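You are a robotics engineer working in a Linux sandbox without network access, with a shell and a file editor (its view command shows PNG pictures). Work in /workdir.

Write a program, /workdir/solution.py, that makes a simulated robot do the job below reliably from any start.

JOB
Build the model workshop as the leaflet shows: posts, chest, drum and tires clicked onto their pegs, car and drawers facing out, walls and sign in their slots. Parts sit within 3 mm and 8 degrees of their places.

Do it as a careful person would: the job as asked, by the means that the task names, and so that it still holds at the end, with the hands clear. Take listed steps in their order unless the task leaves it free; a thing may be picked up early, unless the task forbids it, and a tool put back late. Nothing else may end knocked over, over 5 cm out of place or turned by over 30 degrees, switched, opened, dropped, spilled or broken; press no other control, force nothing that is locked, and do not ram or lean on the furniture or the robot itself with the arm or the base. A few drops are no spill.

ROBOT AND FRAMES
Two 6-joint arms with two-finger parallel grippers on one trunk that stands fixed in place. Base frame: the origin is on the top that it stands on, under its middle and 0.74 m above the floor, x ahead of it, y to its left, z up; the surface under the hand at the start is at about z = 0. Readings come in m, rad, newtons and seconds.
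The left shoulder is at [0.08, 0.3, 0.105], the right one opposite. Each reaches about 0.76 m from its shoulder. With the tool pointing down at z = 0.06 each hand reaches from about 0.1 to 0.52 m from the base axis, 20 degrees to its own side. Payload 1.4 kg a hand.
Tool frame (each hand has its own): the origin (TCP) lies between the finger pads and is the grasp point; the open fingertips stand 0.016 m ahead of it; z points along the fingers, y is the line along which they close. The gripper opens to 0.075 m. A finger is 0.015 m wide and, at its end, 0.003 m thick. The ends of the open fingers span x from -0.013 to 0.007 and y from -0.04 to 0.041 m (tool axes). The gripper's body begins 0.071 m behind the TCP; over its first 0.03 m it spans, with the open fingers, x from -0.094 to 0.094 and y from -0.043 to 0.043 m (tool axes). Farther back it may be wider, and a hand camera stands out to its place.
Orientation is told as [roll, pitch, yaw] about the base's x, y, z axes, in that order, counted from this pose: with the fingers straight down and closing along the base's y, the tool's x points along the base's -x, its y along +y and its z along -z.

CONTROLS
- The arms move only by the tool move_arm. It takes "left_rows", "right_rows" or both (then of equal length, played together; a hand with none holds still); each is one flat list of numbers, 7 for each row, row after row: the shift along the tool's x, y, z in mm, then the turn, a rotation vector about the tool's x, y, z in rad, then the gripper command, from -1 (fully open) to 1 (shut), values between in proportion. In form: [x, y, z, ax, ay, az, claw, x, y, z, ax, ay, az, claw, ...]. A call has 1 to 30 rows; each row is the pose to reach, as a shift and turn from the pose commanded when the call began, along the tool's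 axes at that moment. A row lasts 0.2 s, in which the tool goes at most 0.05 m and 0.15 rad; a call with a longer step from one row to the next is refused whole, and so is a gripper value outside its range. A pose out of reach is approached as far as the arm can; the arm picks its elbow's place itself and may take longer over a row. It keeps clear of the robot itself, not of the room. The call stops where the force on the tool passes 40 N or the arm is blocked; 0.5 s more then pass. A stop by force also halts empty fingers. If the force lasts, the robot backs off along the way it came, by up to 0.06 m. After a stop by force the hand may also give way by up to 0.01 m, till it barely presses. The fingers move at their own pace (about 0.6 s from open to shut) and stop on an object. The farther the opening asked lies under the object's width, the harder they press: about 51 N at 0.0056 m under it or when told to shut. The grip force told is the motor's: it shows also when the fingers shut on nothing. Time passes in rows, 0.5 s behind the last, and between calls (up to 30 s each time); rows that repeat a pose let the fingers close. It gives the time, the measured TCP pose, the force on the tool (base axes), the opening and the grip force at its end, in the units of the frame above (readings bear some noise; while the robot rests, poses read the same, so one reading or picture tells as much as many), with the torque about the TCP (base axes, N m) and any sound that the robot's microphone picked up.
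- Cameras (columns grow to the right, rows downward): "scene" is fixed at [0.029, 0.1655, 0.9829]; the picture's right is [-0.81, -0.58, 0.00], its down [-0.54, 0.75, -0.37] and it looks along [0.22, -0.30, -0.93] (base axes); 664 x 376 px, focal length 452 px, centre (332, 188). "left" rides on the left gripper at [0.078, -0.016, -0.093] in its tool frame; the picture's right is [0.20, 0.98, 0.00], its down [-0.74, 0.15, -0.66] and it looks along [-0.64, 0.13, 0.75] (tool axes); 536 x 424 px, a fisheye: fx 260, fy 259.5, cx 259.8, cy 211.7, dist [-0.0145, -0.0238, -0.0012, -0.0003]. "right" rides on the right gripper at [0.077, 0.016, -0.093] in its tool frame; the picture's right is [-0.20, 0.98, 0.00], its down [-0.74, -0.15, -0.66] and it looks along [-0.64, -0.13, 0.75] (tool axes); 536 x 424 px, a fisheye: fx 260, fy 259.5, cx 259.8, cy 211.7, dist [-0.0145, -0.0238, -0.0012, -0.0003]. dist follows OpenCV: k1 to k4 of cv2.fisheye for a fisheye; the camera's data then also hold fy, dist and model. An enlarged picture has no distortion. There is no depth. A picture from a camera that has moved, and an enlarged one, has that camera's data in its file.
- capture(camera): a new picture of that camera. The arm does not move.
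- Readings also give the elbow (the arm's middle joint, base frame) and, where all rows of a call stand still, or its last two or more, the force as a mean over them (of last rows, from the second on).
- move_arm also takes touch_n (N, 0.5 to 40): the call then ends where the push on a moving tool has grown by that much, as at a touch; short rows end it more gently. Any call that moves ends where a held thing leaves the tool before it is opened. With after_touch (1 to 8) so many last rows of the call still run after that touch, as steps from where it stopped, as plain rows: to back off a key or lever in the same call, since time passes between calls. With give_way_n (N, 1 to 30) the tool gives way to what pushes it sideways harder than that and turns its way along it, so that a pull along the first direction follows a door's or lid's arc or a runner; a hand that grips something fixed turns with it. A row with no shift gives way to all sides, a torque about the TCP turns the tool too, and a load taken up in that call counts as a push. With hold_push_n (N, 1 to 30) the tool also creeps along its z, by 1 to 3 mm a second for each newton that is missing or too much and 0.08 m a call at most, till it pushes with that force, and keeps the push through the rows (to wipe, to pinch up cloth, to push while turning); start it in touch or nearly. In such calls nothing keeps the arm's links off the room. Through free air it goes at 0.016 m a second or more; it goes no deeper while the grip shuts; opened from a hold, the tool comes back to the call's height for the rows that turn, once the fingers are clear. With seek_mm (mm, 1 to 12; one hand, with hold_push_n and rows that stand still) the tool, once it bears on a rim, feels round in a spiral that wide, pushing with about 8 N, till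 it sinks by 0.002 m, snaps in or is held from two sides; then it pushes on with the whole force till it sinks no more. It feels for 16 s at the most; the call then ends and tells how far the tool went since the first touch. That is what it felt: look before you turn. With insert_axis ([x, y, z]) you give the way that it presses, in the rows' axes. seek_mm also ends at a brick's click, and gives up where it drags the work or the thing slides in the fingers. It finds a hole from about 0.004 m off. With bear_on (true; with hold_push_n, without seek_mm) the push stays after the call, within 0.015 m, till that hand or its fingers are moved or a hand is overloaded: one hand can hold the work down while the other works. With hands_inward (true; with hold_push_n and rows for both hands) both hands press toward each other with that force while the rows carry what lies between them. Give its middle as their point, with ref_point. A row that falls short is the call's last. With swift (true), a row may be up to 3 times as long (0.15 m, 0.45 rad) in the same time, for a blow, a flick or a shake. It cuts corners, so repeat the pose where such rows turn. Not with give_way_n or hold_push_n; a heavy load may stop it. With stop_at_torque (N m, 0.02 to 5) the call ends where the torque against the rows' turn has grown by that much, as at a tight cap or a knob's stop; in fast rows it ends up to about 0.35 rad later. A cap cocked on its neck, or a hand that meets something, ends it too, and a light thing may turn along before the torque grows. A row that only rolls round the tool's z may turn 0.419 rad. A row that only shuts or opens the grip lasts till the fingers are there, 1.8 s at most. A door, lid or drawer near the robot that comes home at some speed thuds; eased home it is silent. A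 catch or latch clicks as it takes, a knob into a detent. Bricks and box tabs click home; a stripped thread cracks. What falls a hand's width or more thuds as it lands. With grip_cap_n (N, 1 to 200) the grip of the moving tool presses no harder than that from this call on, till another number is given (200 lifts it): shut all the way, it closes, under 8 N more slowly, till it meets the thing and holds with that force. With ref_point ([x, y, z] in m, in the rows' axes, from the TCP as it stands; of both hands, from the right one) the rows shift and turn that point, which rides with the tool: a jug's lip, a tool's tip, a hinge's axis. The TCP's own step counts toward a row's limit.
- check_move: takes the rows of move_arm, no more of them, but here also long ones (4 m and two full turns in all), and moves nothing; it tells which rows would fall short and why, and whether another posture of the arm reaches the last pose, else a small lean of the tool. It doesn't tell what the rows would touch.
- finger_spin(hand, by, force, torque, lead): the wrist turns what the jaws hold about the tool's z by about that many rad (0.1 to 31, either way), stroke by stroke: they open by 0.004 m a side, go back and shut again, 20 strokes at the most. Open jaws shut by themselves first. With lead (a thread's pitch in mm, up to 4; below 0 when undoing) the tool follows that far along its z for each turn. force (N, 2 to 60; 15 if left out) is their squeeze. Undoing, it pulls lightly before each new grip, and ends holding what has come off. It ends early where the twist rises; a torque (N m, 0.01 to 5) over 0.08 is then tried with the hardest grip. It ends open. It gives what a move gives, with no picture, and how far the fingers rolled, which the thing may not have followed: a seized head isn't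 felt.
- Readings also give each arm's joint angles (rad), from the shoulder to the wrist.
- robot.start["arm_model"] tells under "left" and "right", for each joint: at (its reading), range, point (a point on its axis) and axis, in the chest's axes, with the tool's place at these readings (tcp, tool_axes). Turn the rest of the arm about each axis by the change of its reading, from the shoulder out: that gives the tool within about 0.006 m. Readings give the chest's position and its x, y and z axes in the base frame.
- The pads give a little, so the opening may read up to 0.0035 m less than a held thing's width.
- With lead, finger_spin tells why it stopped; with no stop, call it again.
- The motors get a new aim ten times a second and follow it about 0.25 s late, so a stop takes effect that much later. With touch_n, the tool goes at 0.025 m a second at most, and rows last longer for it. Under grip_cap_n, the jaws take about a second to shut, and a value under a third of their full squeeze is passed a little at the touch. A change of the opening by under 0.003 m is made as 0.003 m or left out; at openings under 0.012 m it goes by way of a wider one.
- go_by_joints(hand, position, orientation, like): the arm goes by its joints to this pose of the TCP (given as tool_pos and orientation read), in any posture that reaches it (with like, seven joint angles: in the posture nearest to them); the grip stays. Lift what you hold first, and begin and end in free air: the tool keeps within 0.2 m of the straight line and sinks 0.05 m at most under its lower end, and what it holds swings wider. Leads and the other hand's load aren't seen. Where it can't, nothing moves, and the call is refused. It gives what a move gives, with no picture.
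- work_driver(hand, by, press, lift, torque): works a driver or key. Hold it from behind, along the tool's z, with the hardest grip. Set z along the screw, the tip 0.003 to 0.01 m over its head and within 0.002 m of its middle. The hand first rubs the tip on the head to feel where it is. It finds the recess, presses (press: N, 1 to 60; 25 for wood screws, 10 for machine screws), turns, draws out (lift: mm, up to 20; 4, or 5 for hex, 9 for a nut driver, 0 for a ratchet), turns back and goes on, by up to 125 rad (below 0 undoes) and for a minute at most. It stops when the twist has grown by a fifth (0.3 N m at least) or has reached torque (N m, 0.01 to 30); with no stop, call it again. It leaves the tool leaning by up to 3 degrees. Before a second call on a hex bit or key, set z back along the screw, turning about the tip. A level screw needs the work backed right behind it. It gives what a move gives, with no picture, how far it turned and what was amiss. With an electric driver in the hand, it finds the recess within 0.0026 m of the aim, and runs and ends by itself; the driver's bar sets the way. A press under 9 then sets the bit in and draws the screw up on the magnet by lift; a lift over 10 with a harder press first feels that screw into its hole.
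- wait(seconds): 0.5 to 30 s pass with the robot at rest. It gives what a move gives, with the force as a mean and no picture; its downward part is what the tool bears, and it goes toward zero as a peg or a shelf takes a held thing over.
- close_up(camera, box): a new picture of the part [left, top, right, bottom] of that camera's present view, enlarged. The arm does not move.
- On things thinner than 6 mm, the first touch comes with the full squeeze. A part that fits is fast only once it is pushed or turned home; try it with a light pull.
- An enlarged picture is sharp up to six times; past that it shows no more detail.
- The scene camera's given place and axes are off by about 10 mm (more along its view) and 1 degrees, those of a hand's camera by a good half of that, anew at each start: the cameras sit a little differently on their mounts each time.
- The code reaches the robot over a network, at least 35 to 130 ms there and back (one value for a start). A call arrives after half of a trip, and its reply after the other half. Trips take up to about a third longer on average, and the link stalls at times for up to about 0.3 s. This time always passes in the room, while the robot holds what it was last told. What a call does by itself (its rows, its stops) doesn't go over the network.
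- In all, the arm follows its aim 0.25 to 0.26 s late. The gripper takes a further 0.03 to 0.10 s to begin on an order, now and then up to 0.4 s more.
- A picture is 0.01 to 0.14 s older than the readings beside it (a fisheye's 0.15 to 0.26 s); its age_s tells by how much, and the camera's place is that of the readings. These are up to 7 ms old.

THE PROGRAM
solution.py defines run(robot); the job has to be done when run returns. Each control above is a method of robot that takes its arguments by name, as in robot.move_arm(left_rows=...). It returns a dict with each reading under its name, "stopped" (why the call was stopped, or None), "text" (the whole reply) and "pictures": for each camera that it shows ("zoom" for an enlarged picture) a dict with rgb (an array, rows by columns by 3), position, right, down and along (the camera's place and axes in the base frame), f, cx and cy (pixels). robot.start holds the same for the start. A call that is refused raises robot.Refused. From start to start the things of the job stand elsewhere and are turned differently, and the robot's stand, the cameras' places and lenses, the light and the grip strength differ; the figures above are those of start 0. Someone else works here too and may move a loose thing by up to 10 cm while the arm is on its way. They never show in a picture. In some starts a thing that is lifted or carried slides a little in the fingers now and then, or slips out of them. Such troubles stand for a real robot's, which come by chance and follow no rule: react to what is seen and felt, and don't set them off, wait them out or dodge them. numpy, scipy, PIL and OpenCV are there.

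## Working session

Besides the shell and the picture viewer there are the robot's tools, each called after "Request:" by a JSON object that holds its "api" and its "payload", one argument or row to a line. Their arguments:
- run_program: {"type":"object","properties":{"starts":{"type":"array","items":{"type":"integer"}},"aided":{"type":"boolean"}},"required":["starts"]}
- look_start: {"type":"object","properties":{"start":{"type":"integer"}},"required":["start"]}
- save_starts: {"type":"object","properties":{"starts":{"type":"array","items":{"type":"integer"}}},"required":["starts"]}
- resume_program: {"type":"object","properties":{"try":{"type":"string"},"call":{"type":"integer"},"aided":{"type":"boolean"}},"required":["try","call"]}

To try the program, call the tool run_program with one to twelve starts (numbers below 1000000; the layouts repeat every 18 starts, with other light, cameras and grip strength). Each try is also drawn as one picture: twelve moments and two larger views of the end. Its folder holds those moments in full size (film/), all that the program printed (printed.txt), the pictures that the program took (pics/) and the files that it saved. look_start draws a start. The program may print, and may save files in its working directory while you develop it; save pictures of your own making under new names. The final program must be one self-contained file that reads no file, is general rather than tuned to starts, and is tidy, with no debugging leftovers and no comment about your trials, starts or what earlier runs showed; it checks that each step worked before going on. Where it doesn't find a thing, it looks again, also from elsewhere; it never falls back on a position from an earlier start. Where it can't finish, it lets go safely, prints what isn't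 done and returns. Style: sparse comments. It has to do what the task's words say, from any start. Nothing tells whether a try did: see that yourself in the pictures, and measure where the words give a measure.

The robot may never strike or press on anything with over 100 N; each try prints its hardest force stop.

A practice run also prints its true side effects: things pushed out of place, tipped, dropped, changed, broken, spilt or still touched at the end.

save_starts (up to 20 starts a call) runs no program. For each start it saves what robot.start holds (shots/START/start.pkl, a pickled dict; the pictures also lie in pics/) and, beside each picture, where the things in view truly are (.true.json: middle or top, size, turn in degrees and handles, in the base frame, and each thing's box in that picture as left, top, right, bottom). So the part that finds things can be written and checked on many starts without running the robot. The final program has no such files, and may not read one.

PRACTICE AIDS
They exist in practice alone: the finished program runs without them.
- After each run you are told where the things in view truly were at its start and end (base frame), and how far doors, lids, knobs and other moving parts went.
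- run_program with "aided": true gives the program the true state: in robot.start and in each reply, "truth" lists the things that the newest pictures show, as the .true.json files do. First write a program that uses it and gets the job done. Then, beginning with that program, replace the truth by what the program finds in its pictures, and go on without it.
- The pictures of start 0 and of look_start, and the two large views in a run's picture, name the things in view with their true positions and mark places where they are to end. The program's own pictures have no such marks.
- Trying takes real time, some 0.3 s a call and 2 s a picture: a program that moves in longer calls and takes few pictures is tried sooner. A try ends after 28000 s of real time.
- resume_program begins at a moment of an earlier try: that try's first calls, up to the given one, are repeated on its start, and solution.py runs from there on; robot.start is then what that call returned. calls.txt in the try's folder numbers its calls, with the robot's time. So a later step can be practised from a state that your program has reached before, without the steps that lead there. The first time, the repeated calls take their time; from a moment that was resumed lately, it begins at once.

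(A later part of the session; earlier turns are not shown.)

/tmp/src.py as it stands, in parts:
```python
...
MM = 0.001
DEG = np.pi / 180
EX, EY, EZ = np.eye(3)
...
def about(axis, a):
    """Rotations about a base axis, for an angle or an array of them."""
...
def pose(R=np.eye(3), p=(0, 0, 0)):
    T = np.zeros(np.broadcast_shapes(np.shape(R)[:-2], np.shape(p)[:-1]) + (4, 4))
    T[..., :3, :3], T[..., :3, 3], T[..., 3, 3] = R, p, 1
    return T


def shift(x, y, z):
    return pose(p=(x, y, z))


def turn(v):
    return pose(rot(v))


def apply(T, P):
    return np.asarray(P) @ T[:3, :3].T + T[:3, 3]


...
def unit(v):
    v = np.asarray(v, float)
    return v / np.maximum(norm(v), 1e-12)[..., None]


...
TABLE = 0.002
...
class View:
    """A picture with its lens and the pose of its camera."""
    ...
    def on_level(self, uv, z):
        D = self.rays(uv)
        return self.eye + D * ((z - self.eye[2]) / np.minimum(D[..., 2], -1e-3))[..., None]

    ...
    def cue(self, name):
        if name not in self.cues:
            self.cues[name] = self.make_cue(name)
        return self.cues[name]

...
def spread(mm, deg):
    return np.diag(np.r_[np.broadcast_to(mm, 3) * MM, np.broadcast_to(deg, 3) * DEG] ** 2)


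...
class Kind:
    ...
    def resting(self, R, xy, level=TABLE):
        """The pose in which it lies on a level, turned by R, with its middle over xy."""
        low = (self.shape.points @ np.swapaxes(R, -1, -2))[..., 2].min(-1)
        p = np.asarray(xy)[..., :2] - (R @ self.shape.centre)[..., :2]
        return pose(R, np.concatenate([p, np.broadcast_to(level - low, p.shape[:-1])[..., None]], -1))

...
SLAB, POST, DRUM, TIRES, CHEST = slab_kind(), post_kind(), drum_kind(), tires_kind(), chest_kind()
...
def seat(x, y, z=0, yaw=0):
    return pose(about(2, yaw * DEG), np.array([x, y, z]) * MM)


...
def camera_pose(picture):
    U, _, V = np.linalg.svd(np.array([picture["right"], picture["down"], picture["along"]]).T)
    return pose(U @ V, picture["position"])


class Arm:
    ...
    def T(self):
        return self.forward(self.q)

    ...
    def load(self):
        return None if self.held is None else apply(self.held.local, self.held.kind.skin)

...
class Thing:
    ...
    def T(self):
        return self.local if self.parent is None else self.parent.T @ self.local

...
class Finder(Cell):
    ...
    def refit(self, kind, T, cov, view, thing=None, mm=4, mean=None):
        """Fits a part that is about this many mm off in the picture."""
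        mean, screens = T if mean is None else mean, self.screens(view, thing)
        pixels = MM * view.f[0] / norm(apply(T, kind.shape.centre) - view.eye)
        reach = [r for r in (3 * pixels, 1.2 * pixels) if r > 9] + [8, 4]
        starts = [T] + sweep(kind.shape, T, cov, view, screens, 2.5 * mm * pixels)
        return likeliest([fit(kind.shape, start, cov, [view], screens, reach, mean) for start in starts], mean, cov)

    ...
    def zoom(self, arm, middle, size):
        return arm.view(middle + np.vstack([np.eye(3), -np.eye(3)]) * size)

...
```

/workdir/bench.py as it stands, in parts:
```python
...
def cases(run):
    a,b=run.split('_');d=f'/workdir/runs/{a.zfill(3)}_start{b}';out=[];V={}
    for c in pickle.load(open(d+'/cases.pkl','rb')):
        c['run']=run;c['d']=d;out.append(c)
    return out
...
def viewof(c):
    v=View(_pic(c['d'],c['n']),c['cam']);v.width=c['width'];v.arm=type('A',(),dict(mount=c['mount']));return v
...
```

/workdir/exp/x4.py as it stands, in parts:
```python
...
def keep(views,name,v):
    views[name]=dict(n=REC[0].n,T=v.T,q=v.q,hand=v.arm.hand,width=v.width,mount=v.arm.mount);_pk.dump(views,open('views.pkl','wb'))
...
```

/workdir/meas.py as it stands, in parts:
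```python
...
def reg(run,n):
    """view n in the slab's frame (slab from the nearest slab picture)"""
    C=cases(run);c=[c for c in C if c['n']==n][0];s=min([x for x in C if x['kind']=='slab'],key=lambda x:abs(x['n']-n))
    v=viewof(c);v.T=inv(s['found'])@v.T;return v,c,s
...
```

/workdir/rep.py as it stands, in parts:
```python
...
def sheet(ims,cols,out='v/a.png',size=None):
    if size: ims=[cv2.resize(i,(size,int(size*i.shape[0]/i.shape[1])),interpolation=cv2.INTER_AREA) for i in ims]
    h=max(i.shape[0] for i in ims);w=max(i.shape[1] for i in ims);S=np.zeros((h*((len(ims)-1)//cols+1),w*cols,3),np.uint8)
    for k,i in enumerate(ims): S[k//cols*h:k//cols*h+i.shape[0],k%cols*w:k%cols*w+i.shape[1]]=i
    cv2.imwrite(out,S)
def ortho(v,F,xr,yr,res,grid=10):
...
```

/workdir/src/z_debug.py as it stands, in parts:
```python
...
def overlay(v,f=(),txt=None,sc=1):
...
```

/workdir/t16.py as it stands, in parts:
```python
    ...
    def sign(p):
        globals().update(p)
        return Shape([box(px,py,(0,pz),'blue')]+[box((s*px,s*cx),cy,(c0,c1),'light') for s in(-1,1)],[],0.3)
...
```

View /workdir/v/a.png

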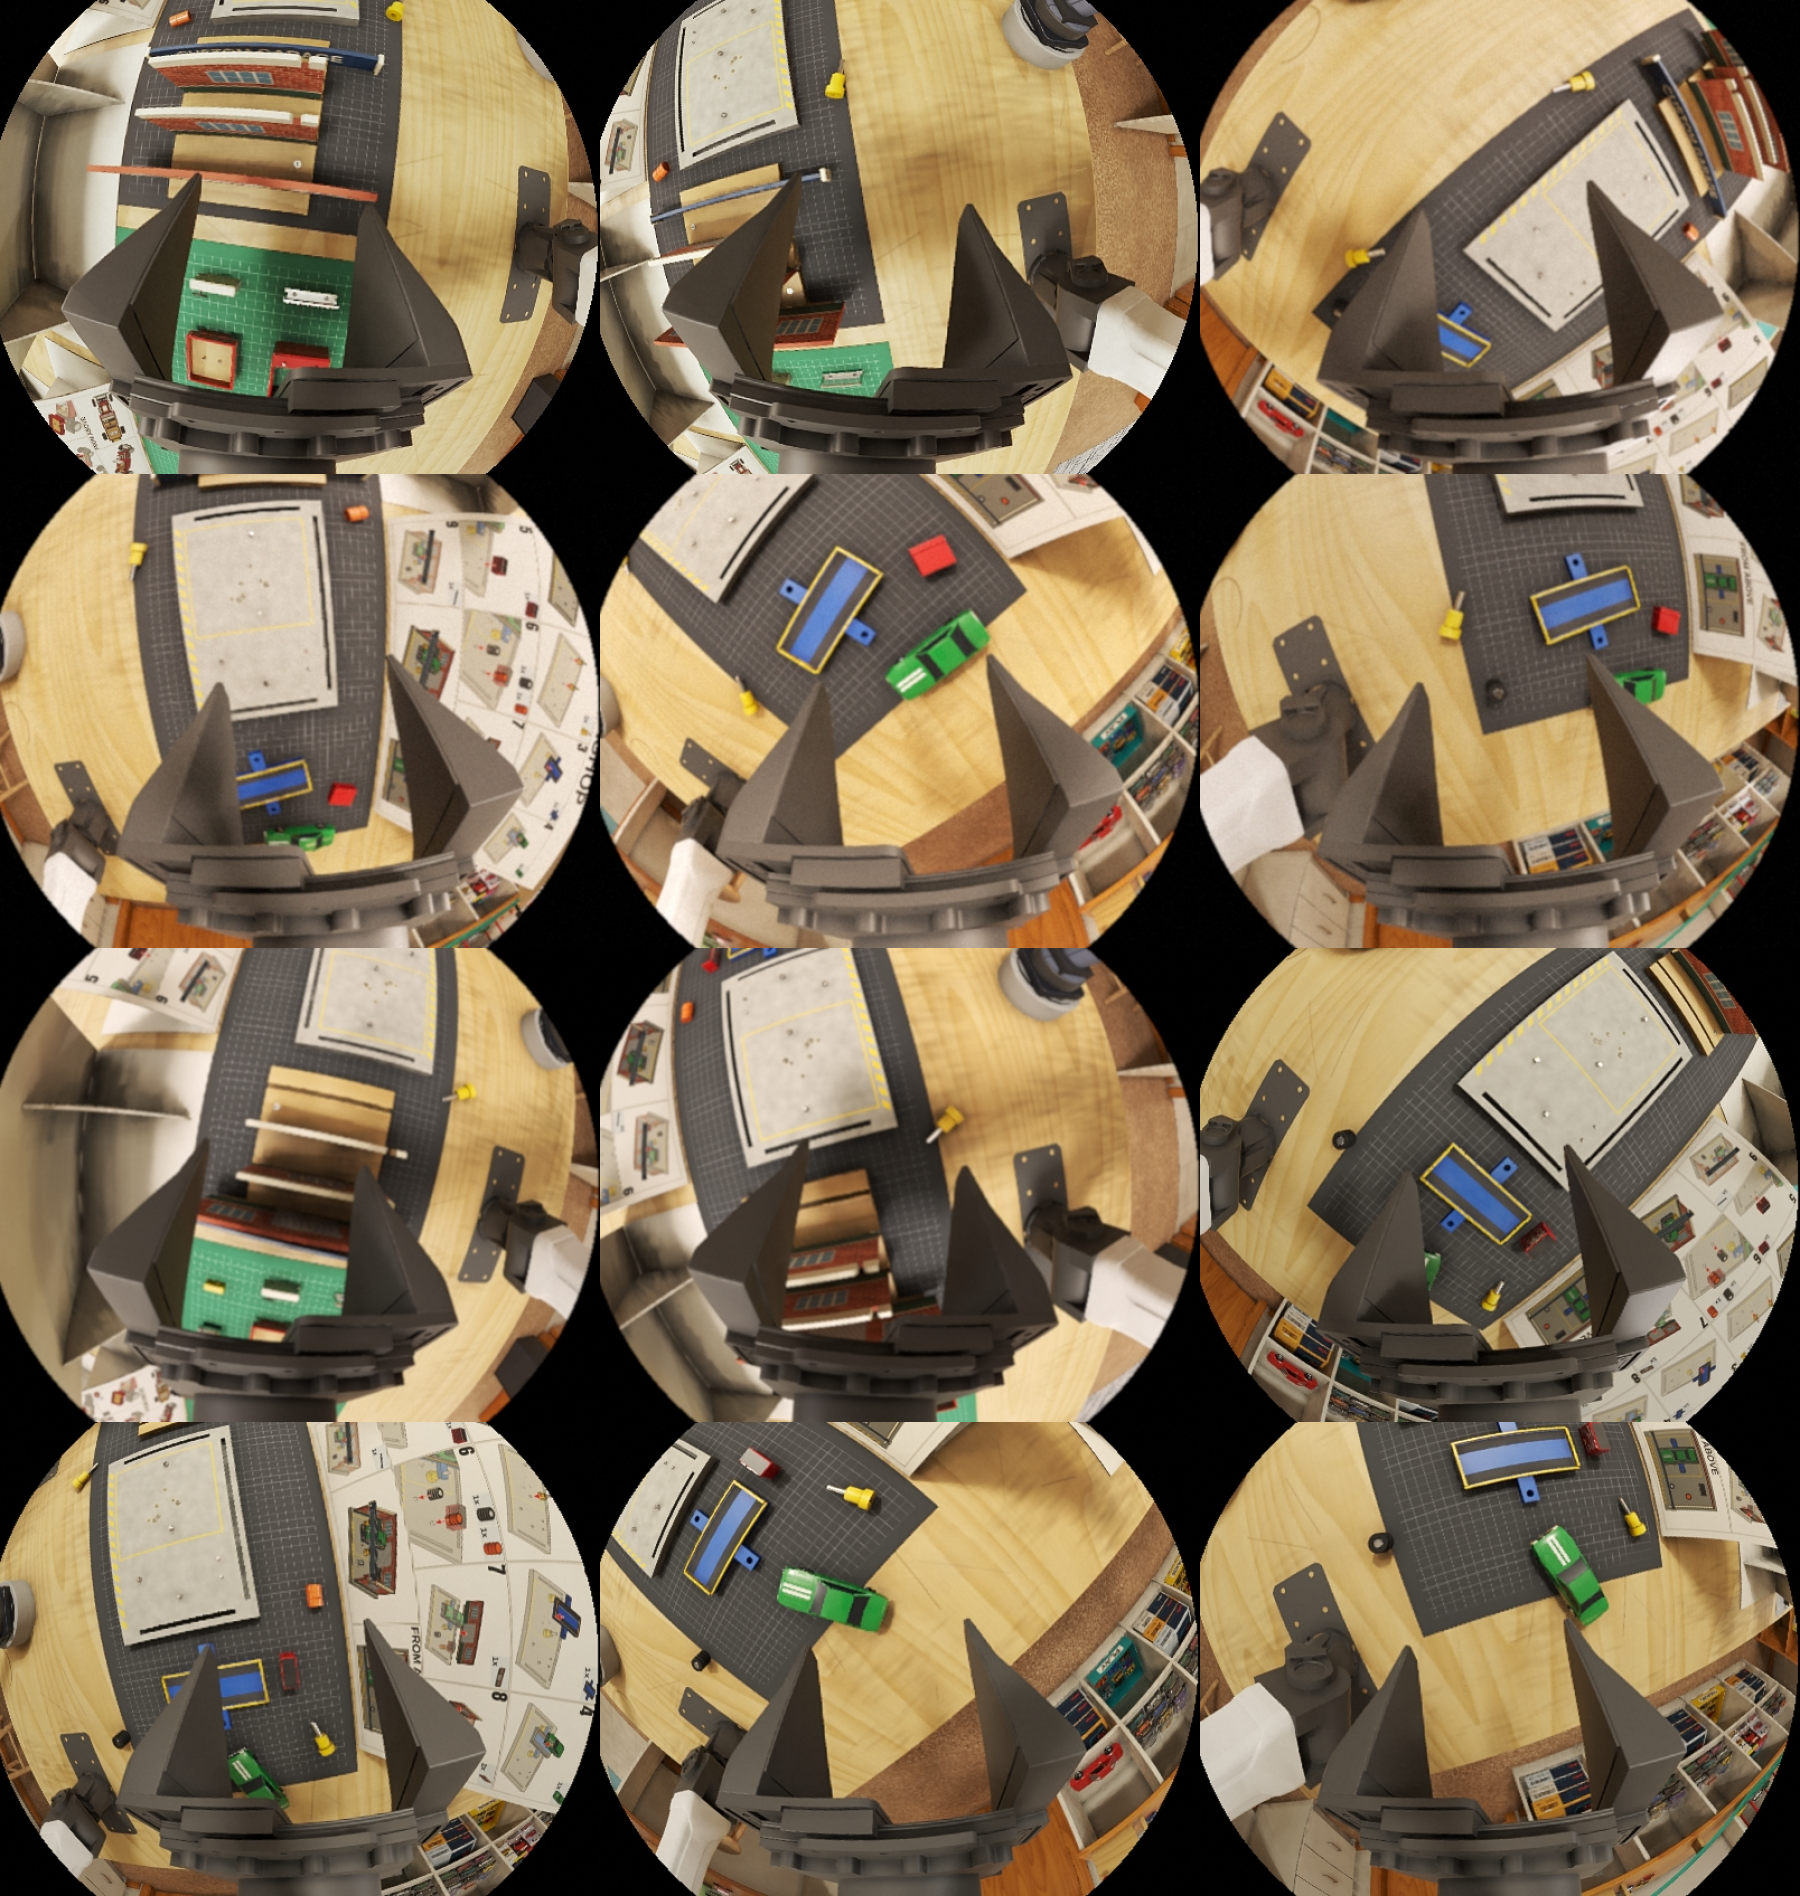

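```bash
cd /workdir; export OMP_NUM_THREADS=1 OPENBLAS_NUM_THREADS=1; cat > t32.py <<'E'
from bench import *
ims=[]
for run in ('14_0','14_1','14_5','14_7','14_10','14_14'):
    best={}
    for c in cases(run):
        if c['kind']=='chest' and c['share']>=best.get(c['n'],c)['share']: best[c['n']]=c
    L=[]
    for c in best.values():
        e=apply(inv(c['found']),c['cam'][:3,3]);L.append((abs(unit(e)[1])*c['share'],c,np.sign(e[1])))
    for _,c,s in sorted(L,key=lambda x:-x[0])[:3]:
        v=viewof(c);F=c['found']@shift(0,s*7.9*MM,0)@pose(about(0,np.pi/2))
        im=ortho(v,F,(-22,22),(-5,33),0.14,5);cv2.putText(im,f"{run} {c['n']} {s} {c['share']:.2f}",(30,260),0,.5,(255,255,255));ims.append(im)
sheet(ims,6)
E
python3 t32.py
```

```text
(no output)
```

View /workdir/v/a.png

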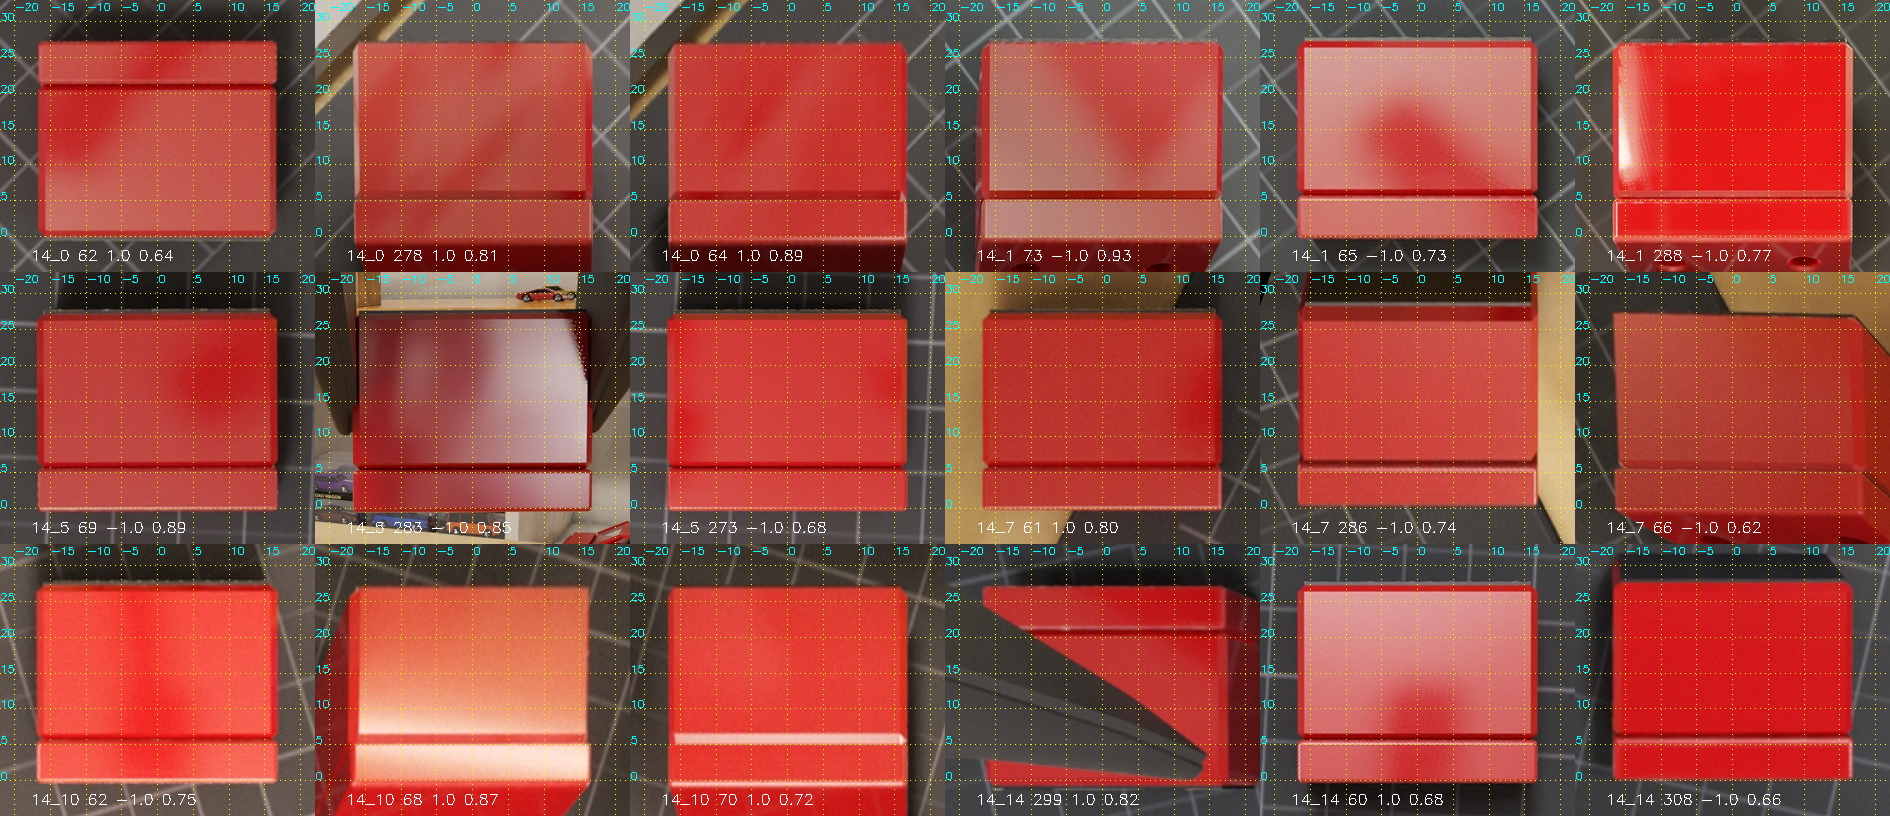

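```bash
cd /workdir; export OMP_NUM_THREADS=1 OPENBLAS_NUM_THREADS=1; cat > t32.py <<'E'
from bench import *
ims=[]
for run in ('14_0','14_1','14_5','14_7','14_10','14_14'):
    best={}
    for c in cases(run):
        if c['kind']=='chest' and c['share']>=best.get(c['n'],c)['share']: best[c['n']]=c
    for c in best.values():
        e=apply(inv(c['found']),c['cam'][:3,3]);s=np.sign(e[1])
        if c['n']<200 or abs(unit(e)[1])<0.15 or c['share']<0.45 or c['found'][2,2]<0.7 and c['found'][2,3]<0.03: continue
        v=viewof(c);F=c['found']@shift(0,s*8.2*MM,0)@pose(about(0,np.pi/2))
        im=ortho(v,F,(-22,22),(-5,33),0.14,5);cv2.putText(im,f"{run} {c['n']} {s} {c['share']:.2f} {unit(e)[1]:.2f}",(30,260),0,.5,(255,255,255));ims.append(im)
sheet(ims,6);print(len(ims))
E
python3 t32.py
```

```text
10
```

View /workdir/v/a.png

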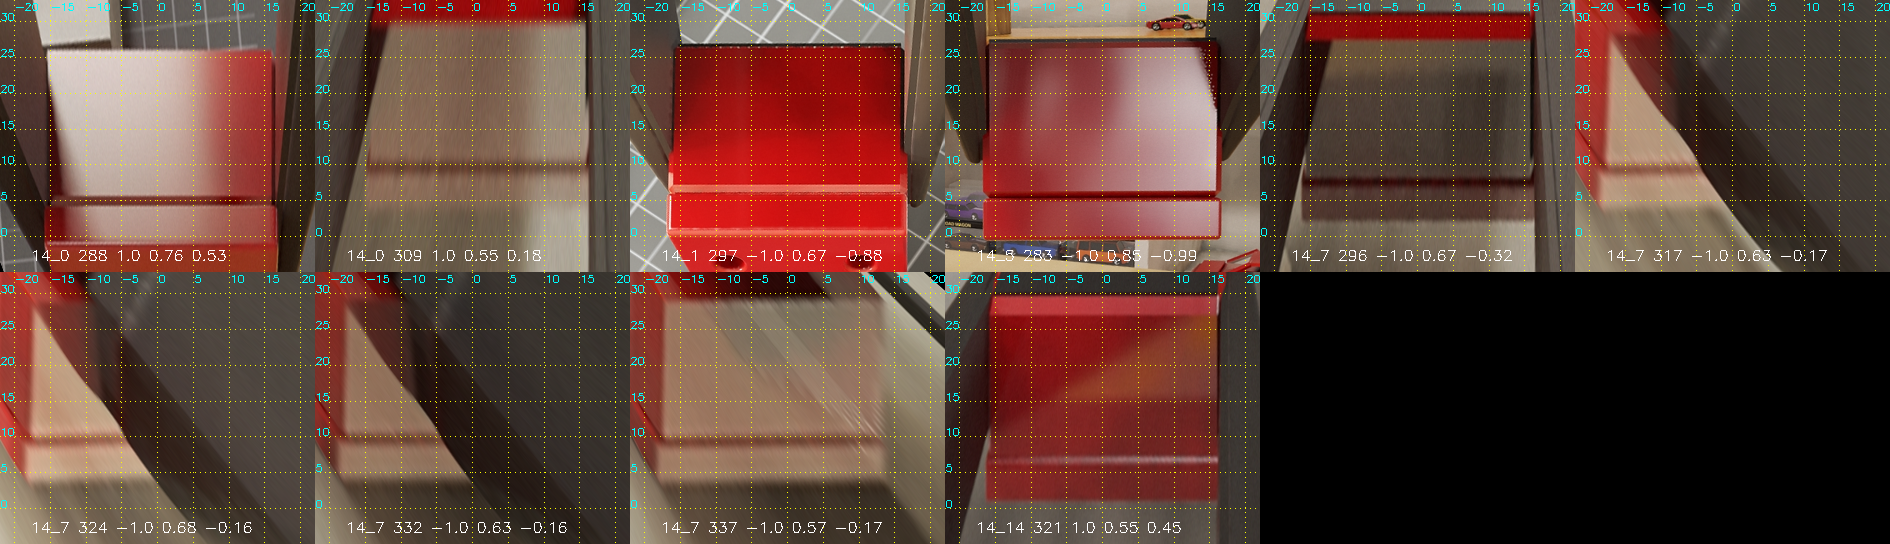

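```bash
cd /workdir; export OMP_NUM_THREADS=1 OPENBLAS_NUM_THREADS=1; cat > t33.py <<'E'
from bench import *
L=[]
for f in sorted(glob.glob('runs/00[5-9]*/pics/*zoom.png')+glob.glob('runs/01[01]*/pics/*zoom.png')+glob.glob('runs/014*/pics/*zoom.png')):
    im=cv2.imread(f);h=cv2.cvtColor(im,cv2.COLOR_BGR2HSV)
    m=np.uint8(((h[...,0]<3)|(h[...,0]>174))&(h[...,1]>140)&(h[...,2]>50))
    m2=cv2.morphologyEx(m,cv2.MORPH_CLOSE,np.ones((15,15),np.uint8))
    n,lab,st,_=cv2.connectedComponentsWithStats(m2)
    if n<2: continue
    k=st[1:,4].argmax()+1
    if not 3000<st[k,4]<60000: continue
    x,y,w,hh,a=st[k]
    if a<0.45*w*hh or max(w,hh)>2.5*min(w,hh): continue
    inner=cv2.erode(np.uint8(lab==k),np.ones((9,9),np.uint8))>0
    if inner.sum()<500: continue
    g=cv2.GaussianBlur(im[...,1].astype(np.float32),(0,0),1.5);e=np.abs(cv2.Laplacian(g,-1))[inner].mean()
    s=int(max(w,hh)*1.3);c=cv2.resize(cv2.getRectSubPix(im,(s,s),(x+w/2,y+hh/2)),(310,310));cv2.putText(c,f[5:17]+f.split('/')[-1][:3],(3,15),0,.5,(255,255,0))
    L.append((e,c))
L.sort(key=lambda x:-x[0]);print(len(L));sheet([c for e,c in L[:18]],6)
E
python3 t33.py
```

```text
133
```

View /workdir/v/a.png

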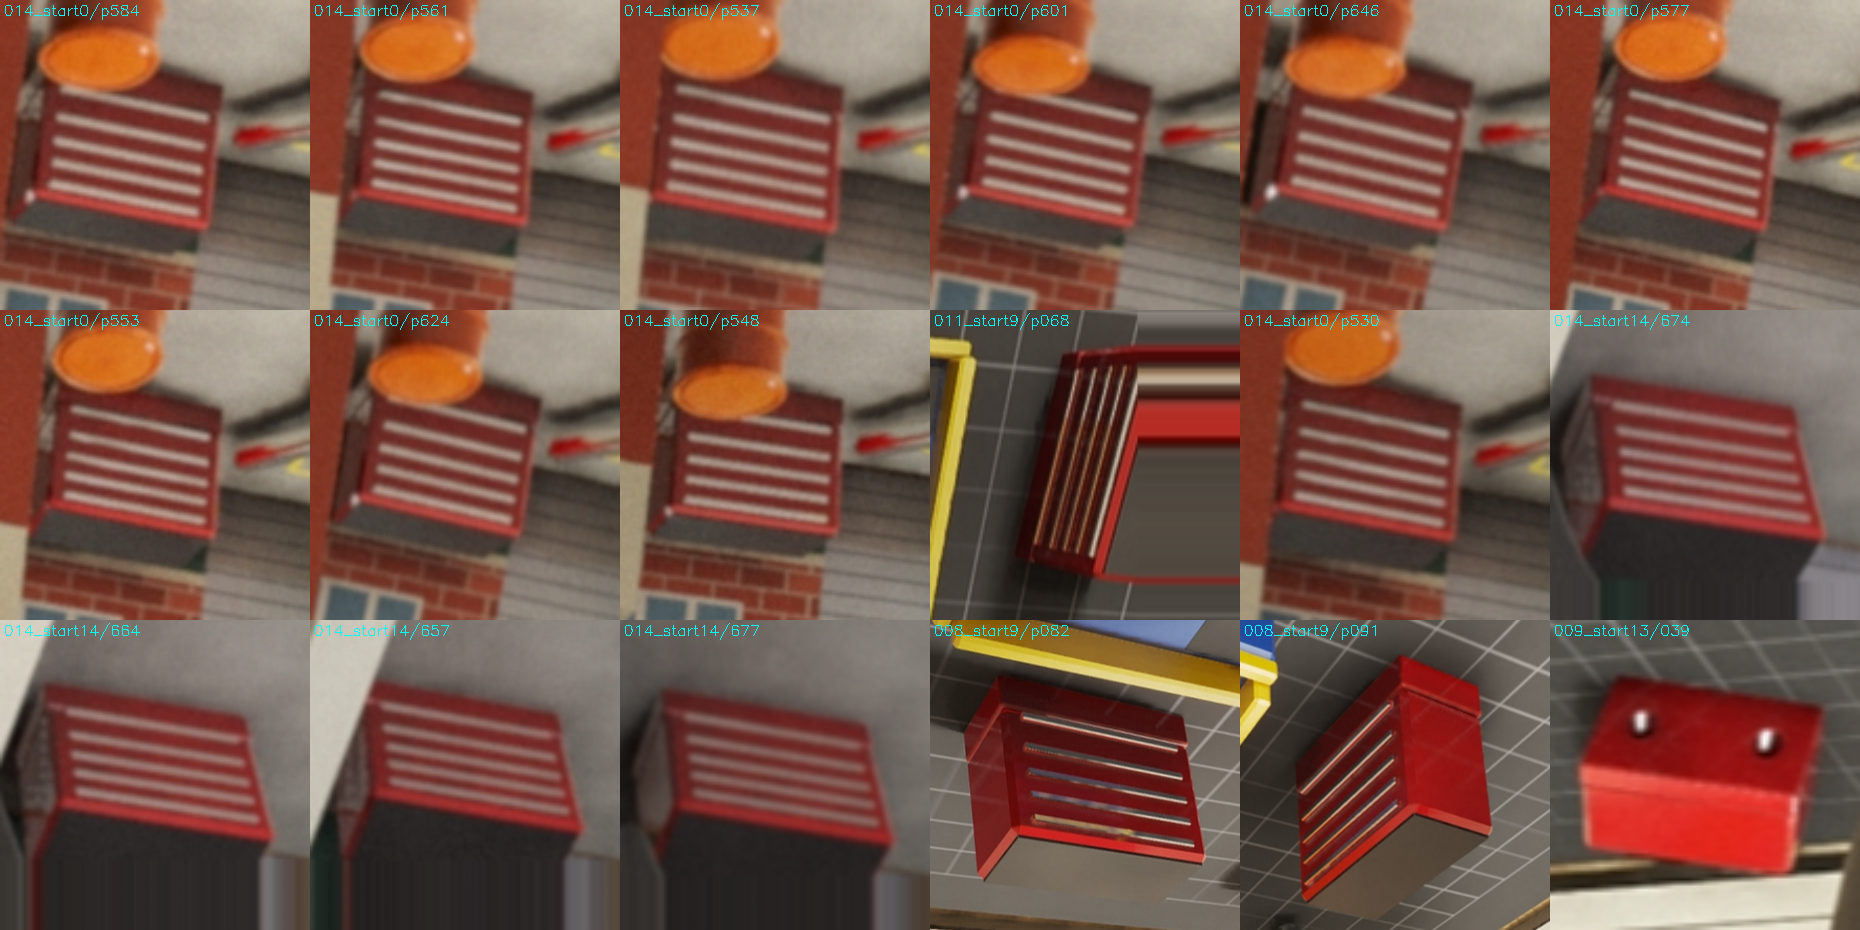

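```bash
cd /workdir; export OMP_NUM_THREADS=1 OPENBLAS_NUM_THREADS=1; cat > t34.py <<'E'
from bench import *
t=[x for x in json.load(open('shots/9/pics/000_scene.true.json'))['things'] if 'chest' in x['name']][0];print(t['centre'],t['yaw'])
ims=[];keep=[]
F=Finder.__new__(Finder);F.screens=lambda v,t:[];F.level=lambda P:TABLE;F.even=lambda a,b:True
for f in glob.glob('runs/008_start9/pics/082*zoom.png')+glob.glob('runs/008_start9/pics/091*zoom.png'):
    p=json.load(open(f[:-3]+'json'));p['rgb']=cv2.imread(f)[:,:,::-1].copy();v=View(p,camera_pose(p))
    m=cv2.moments(v.cue('red'));spot=v.on_level(np.array([m['m10'],m['m01']])/m['m00'],0.016)
    fs=[F.refit(CHEST,CHEST.resting(about(2,a*DEG),spot),spread(5,6),v,None,4) for a in range(0,180,15)]
    b=max(fs,key=lambda f:f.evidence);print(b.share,b.T[:3,3])
    s=np.sign(apply(inv(b.T),v.eye)[1]);T=b.T if s<0 else b.T@turn(EZ*np.pi);keep.append((f,T))
    ims+=[overlay(v,b),ortho(v,T@shift(0,-8.3*MM,0)@pose(about(0,np.pi/2)),(-20,20),(-3,31),0.065,2)]
sheet(ims,2);pickle.dump(keep,open('chestfront.pkl','wb'))
E
python3 t34.py
```

```text
[0.393, -0.159, 0.016] -93.0
0.47479177032738734 [ 0.405 -0.158  0.   ]
0.5556387175768905 [ 0.396 -0.166  0.006]
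```

View /workdir/v/a.png

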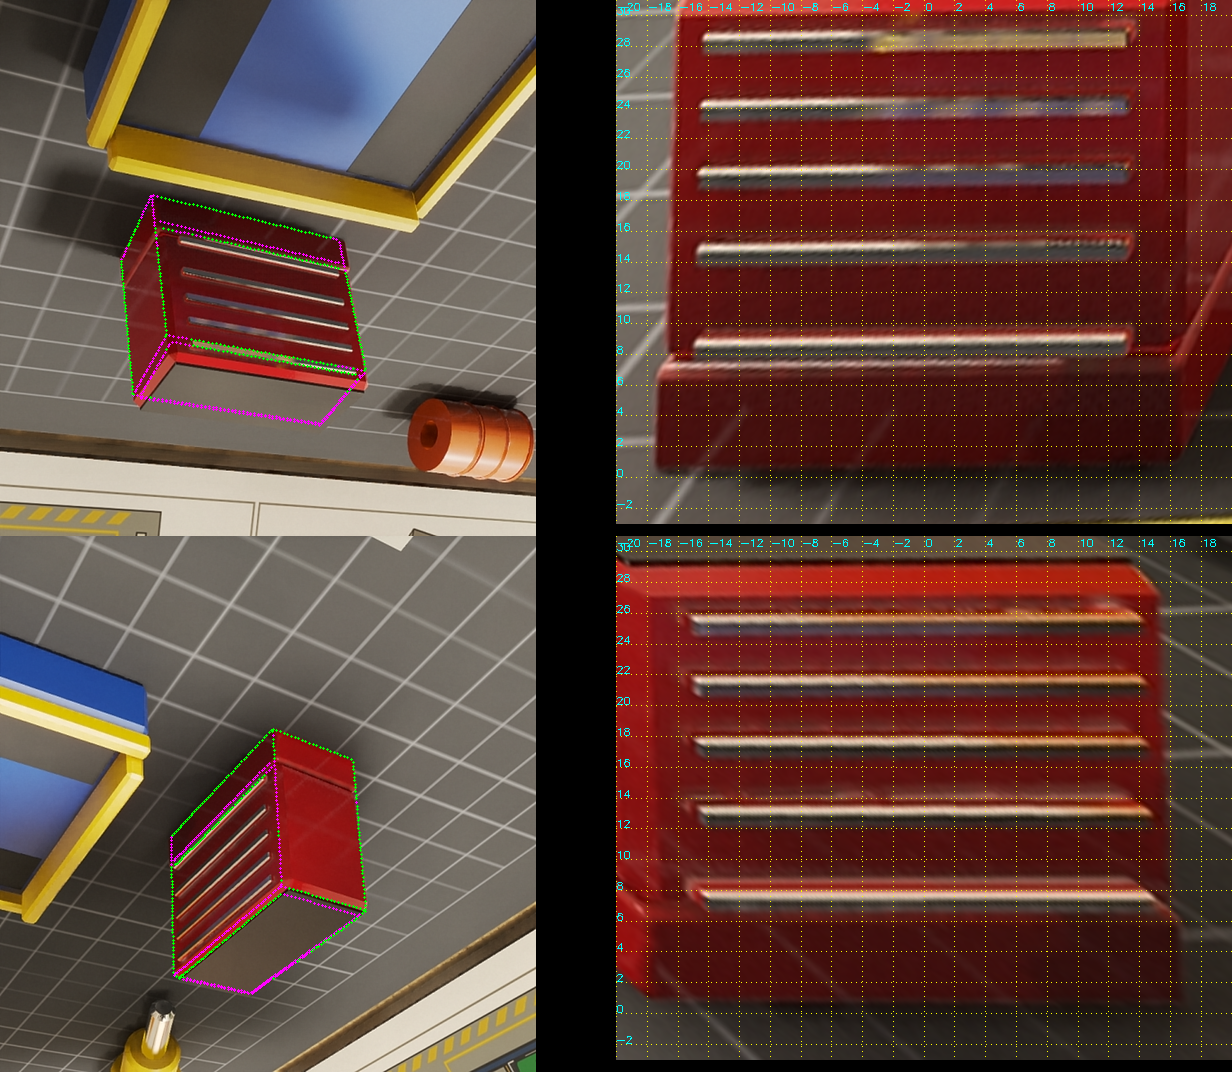

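```bash
cd /workdir; export OMP_NUM_THREADS=1 OPENBLAS_NUM_THREADS=1; cat > t35.py <<'E'
from meas import *
ims=[]
for run,ns in (('14_0',(530,548,584)),('14_14',(657,664,674))):
  for n in ns:
    v,c,s=reg(run,n);print(n,c['kind'],s['n'],s['share'],v.eye)
    ims.append(ortho(v,seat(62,48-8.0)@pose(about(0,np.pi/2)),(-20,20),(-3,31),0.065,2))
sheet(ims,3)
E
python3 t35.py
```

```text
Traceback (most recent call last):
  File "/workdir/t35.py", line 5, in <module>
    v,c,s=reg(run,n);print(n,c['kind'],s['n'],s['share'],v.eye)
          ~~~^^^^^^^
  File "/workdir/meas.py", line 4, in reg
    C=cases(run);c=[c for c in C if c['n']==n][0];s=min([x for x in C if x['kind']=='slab'],key=lambda x:abs(x['n']-n))
                   ~~~~~~~~~~~~~~~~~~~~~~~~~~~^^^
IndexError: list index out of range
```

View /workdir/v/a.png

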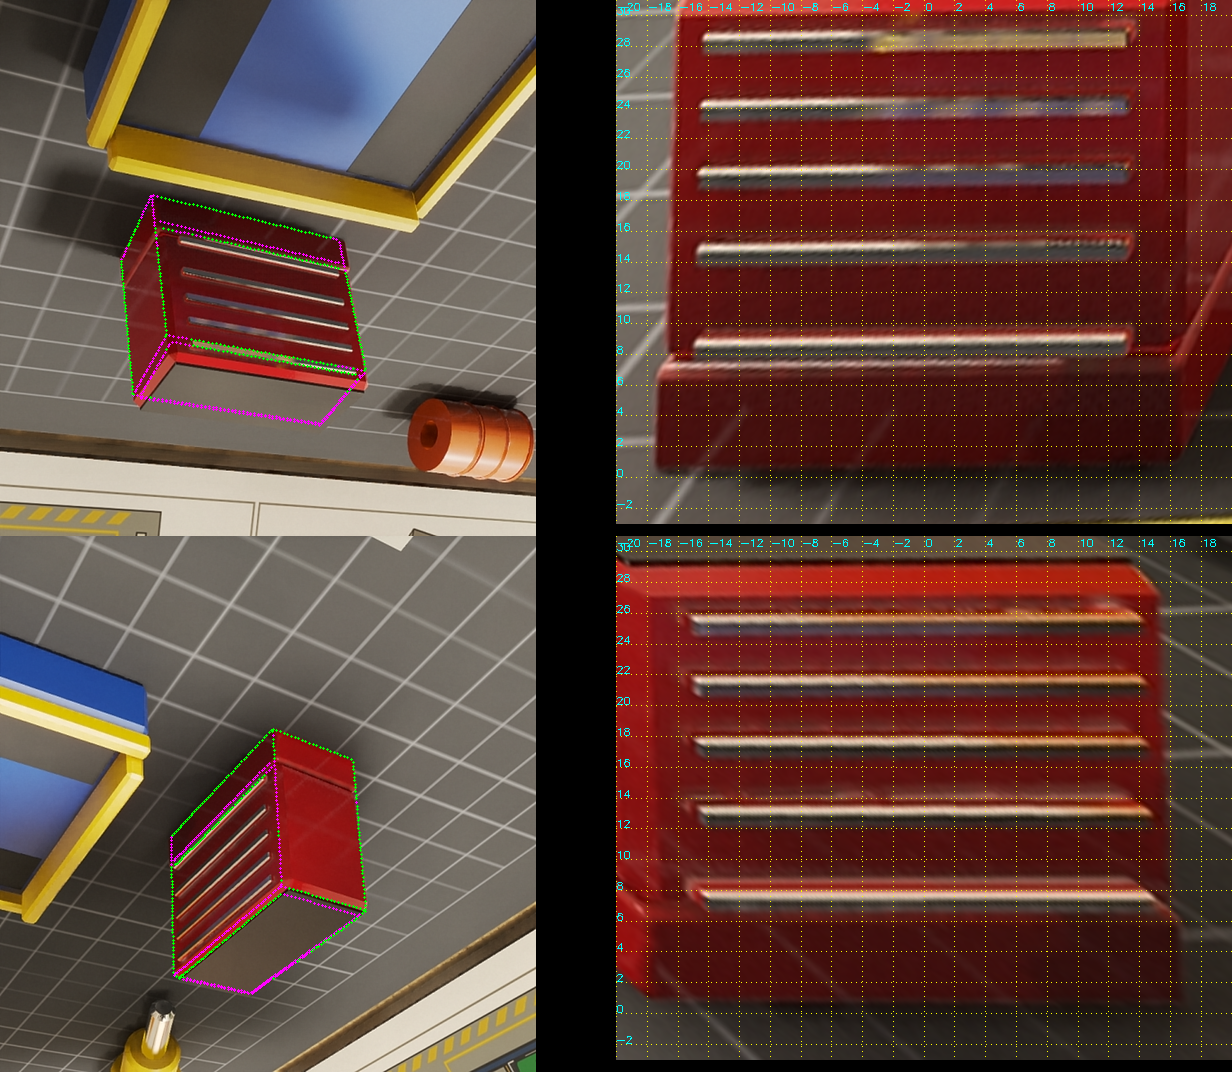

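```bash
cd /workdir; export OMP_NUM_THREADS=1 OPENBLAS_NUM_THREADS=1; cat > t35.py <<'E'
from meas import *
ims=[]
for run in ('14_0','14_14'):
  L=[]
  for c in cases(run):
    if c['kind']=='slab' and c['n']>400 and c['share']>0.6:
        e=apply(inv(c['found']),c['cam'][:3,3]);d=unit(e-[.062,.048,.014]);L.append((d[1],c['n']))
  for d,n in sorted(L)[:3]:
    v,c,s=reg(run,n);print(n,d,s['share'],v.eye)
    ims.append(ortho(v,seat(62,48-8.0)@pose(about(0,np.pi/2)),(-20,20),(-3,31),0.065,2))
sheet(ims,3)
E
python3 t35.py
```

```text
577 -0.8876721808196097 0.6379808026760178 [ 0.128 -0.15   0.093]
555 -0.8861126189826458 0.657050285948002 [ 0.126 -0.149  0.095]
592 -0.8809370455848194 0.7274251953744344 [ 0.127 -0.153  0.1  ]
588 -0.6582275268968865 0.9650723753983818 [-0.085 -0.117  0.133]
619 -0.6476370017576688 0.6164771585108533 [ 0.133 -0.092  0.162]
577 -0.6337395248259725 0.9118103532943723 [-0.089 -0.115  0.143]
```

View /workdir/v/a.png

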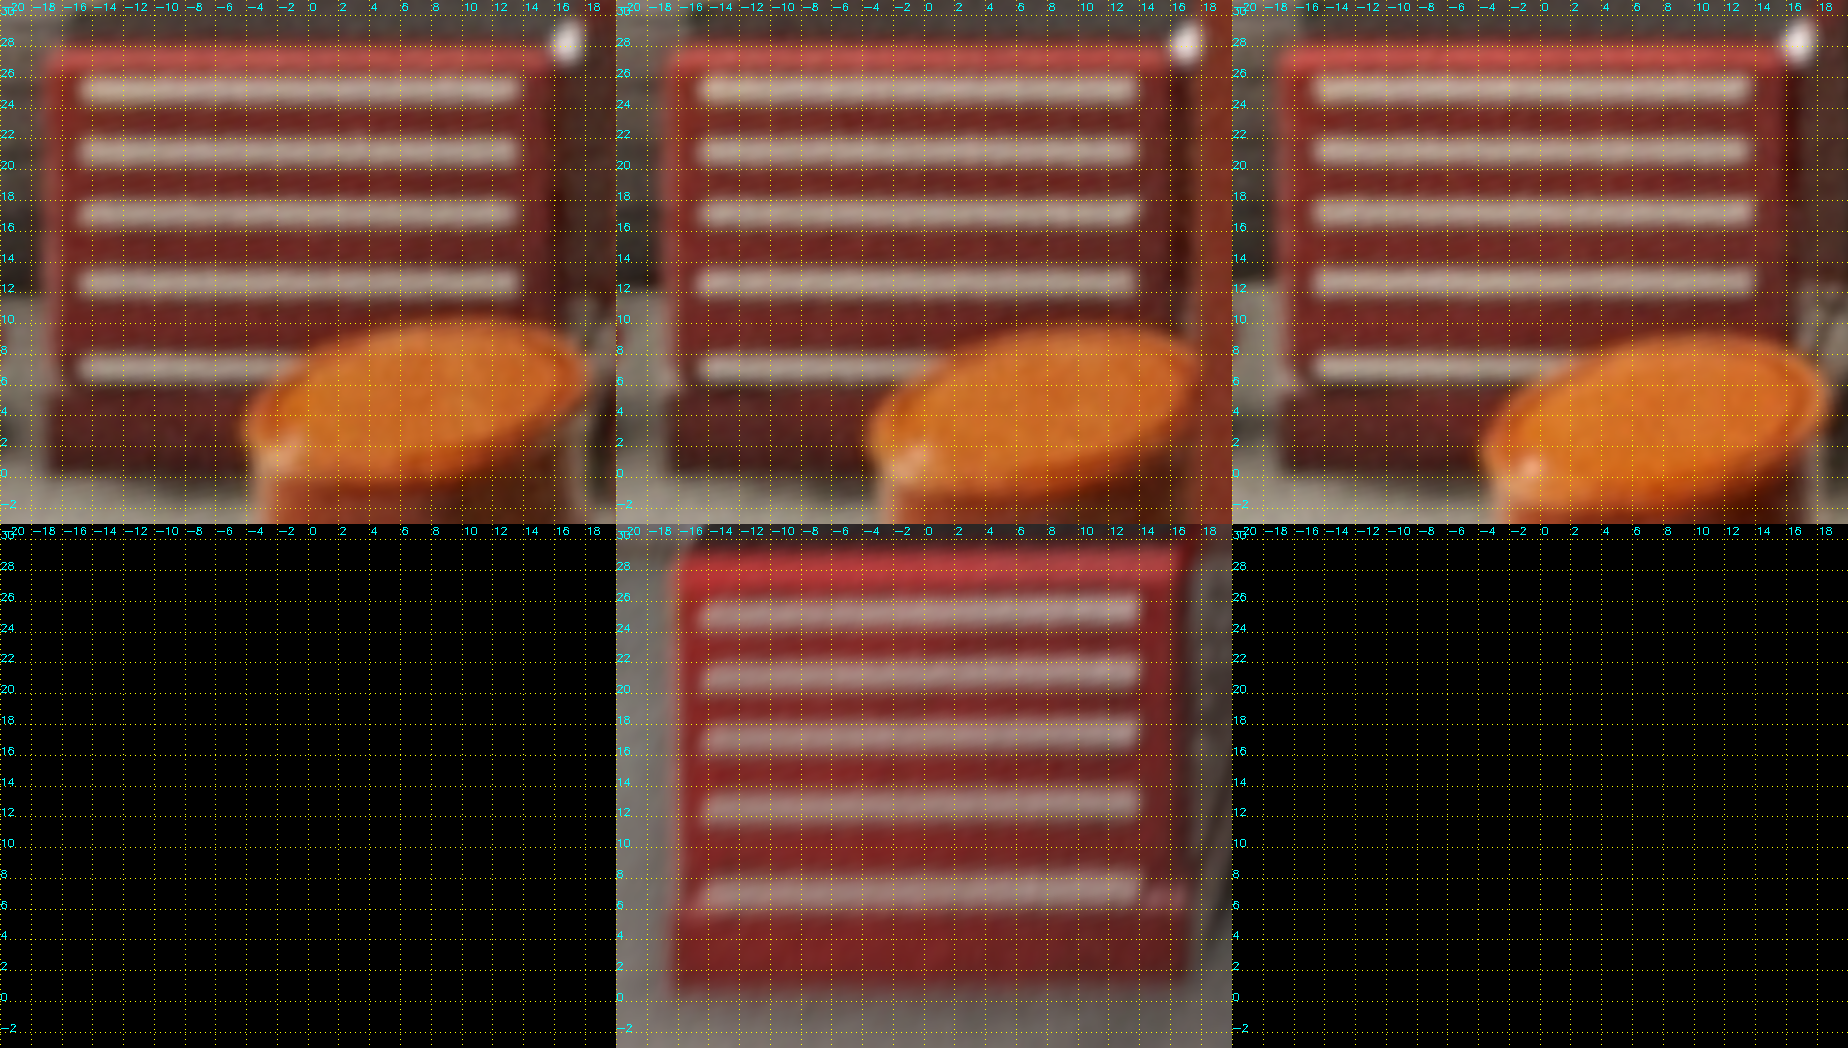

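```bash
cd /workdir; awk -F'[][ ]' '$2>=545 && $2<=590' runs/014_start7/log.txt | cut -c1-230; grep -h "STOP" runs/014_start{0,5,1,10,14}/log.txt | cut -c1-160; ls runs/014_start7 | grep -v jpg; ls runs/014_start7/film
```

```text
[548 894s] shut 4.2 [-0.19  1.46  0.29  0.03  0.09 -0.42]
[551 901s] gauge share 0.00 n 0 [ 0.  0.  0.  0. -0.  0.]
[553 906s] meet share 0.00 n 0 [0. 0. 0. 0. 0. 0.]
[555 908s] meet share 0.00 n 0 [0. 0. 0. 0. 0. 0.]
[561 915s] shut 4.2 [-0.33 -0.01 -0.3   0.08  0.09  0.11]
[561 915s] both [0.1 0.4 1.3] [0.8 0.4 0.8]
[564 922s] ==== side wall right hand 4.1 (15, 15) (4, 27) tilt 58.96505502402466
[566 925s] gauge share 0.79 n 101 [-0.71 -0.01  0.19 -0.1  -0.89 -0.26]
[569 933s] meet share 0.79 n 245 [ 0.95  0.82  0.33  0.19  0.24 -1.02]
[571 935s] meet share 0.98 n 51 [-0.28  0.07  0.31 -0.12 -0.11  0.08]
[577 942s] shut 4.2 [-0.87 -1.51  0.62  0.23 -0.16  0.1 ]
[577 942s] both [-2.1 -1.5  0.6] [-1.3  1.2  0.4]
[580 950s] ==== no plan side wall
[580 950s] ==== sign left seat 1.8 (4, 28) (4, 28) tilt 12.042164096008946
[583 960s] relook share 0.52 n 14 [-1.15  2.31  0.33 -0.01  0.   -0.82]
[590 968s] shut 3.8 [ 0.24 -0.16  0.09 -0.09 -0.03 -0.14]
[240 468s] STOP stopped in row 11 (right hand): the held thing left the tool; the commanded pose is now th
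[393 717s] STOP stopped in row 10 (right hand): it sank and bears again, or is held from two sides; the co
[394 718s] STOP stopped in row 4 (right hand): the force on the tool passed its limit at 42 N (the reading
[517 916s] STOP stopped in row 10 (left hand): it sank and bears again, or is held from two sides; the com
[470 772s] STOP stopped in row 1 (left hand): the force on the tool passed its limit at 40 N (the readings
[532 864s] STOP stopped in row 9 (left hand): it sank and bears again, or is held from two sides; the comm
[138 304s] STOP stopped in row 10 (left hand): it sank and bears again, or is held from two sides; the com
[330 571s] STOP stopped in row 10 (right hand): it sank and bears again, or is held from two sides; the co
[219 452s] STOP stopped in row 10 (left hand): it sank and bears again, or is held from two sides; the com
calls.txt
cases.pkl
film
film.png
log.txt
pics
printed.txt
rec.pkl
solution.py
views.pkl
00_0s.png
01_45s.png
02_83s.png
03_107s.png
04_165s.png
05_233s.png
06_331s.png
07_465s.png
08_643s.png
09_760s.png
10_887s.png
11_997s.png
```

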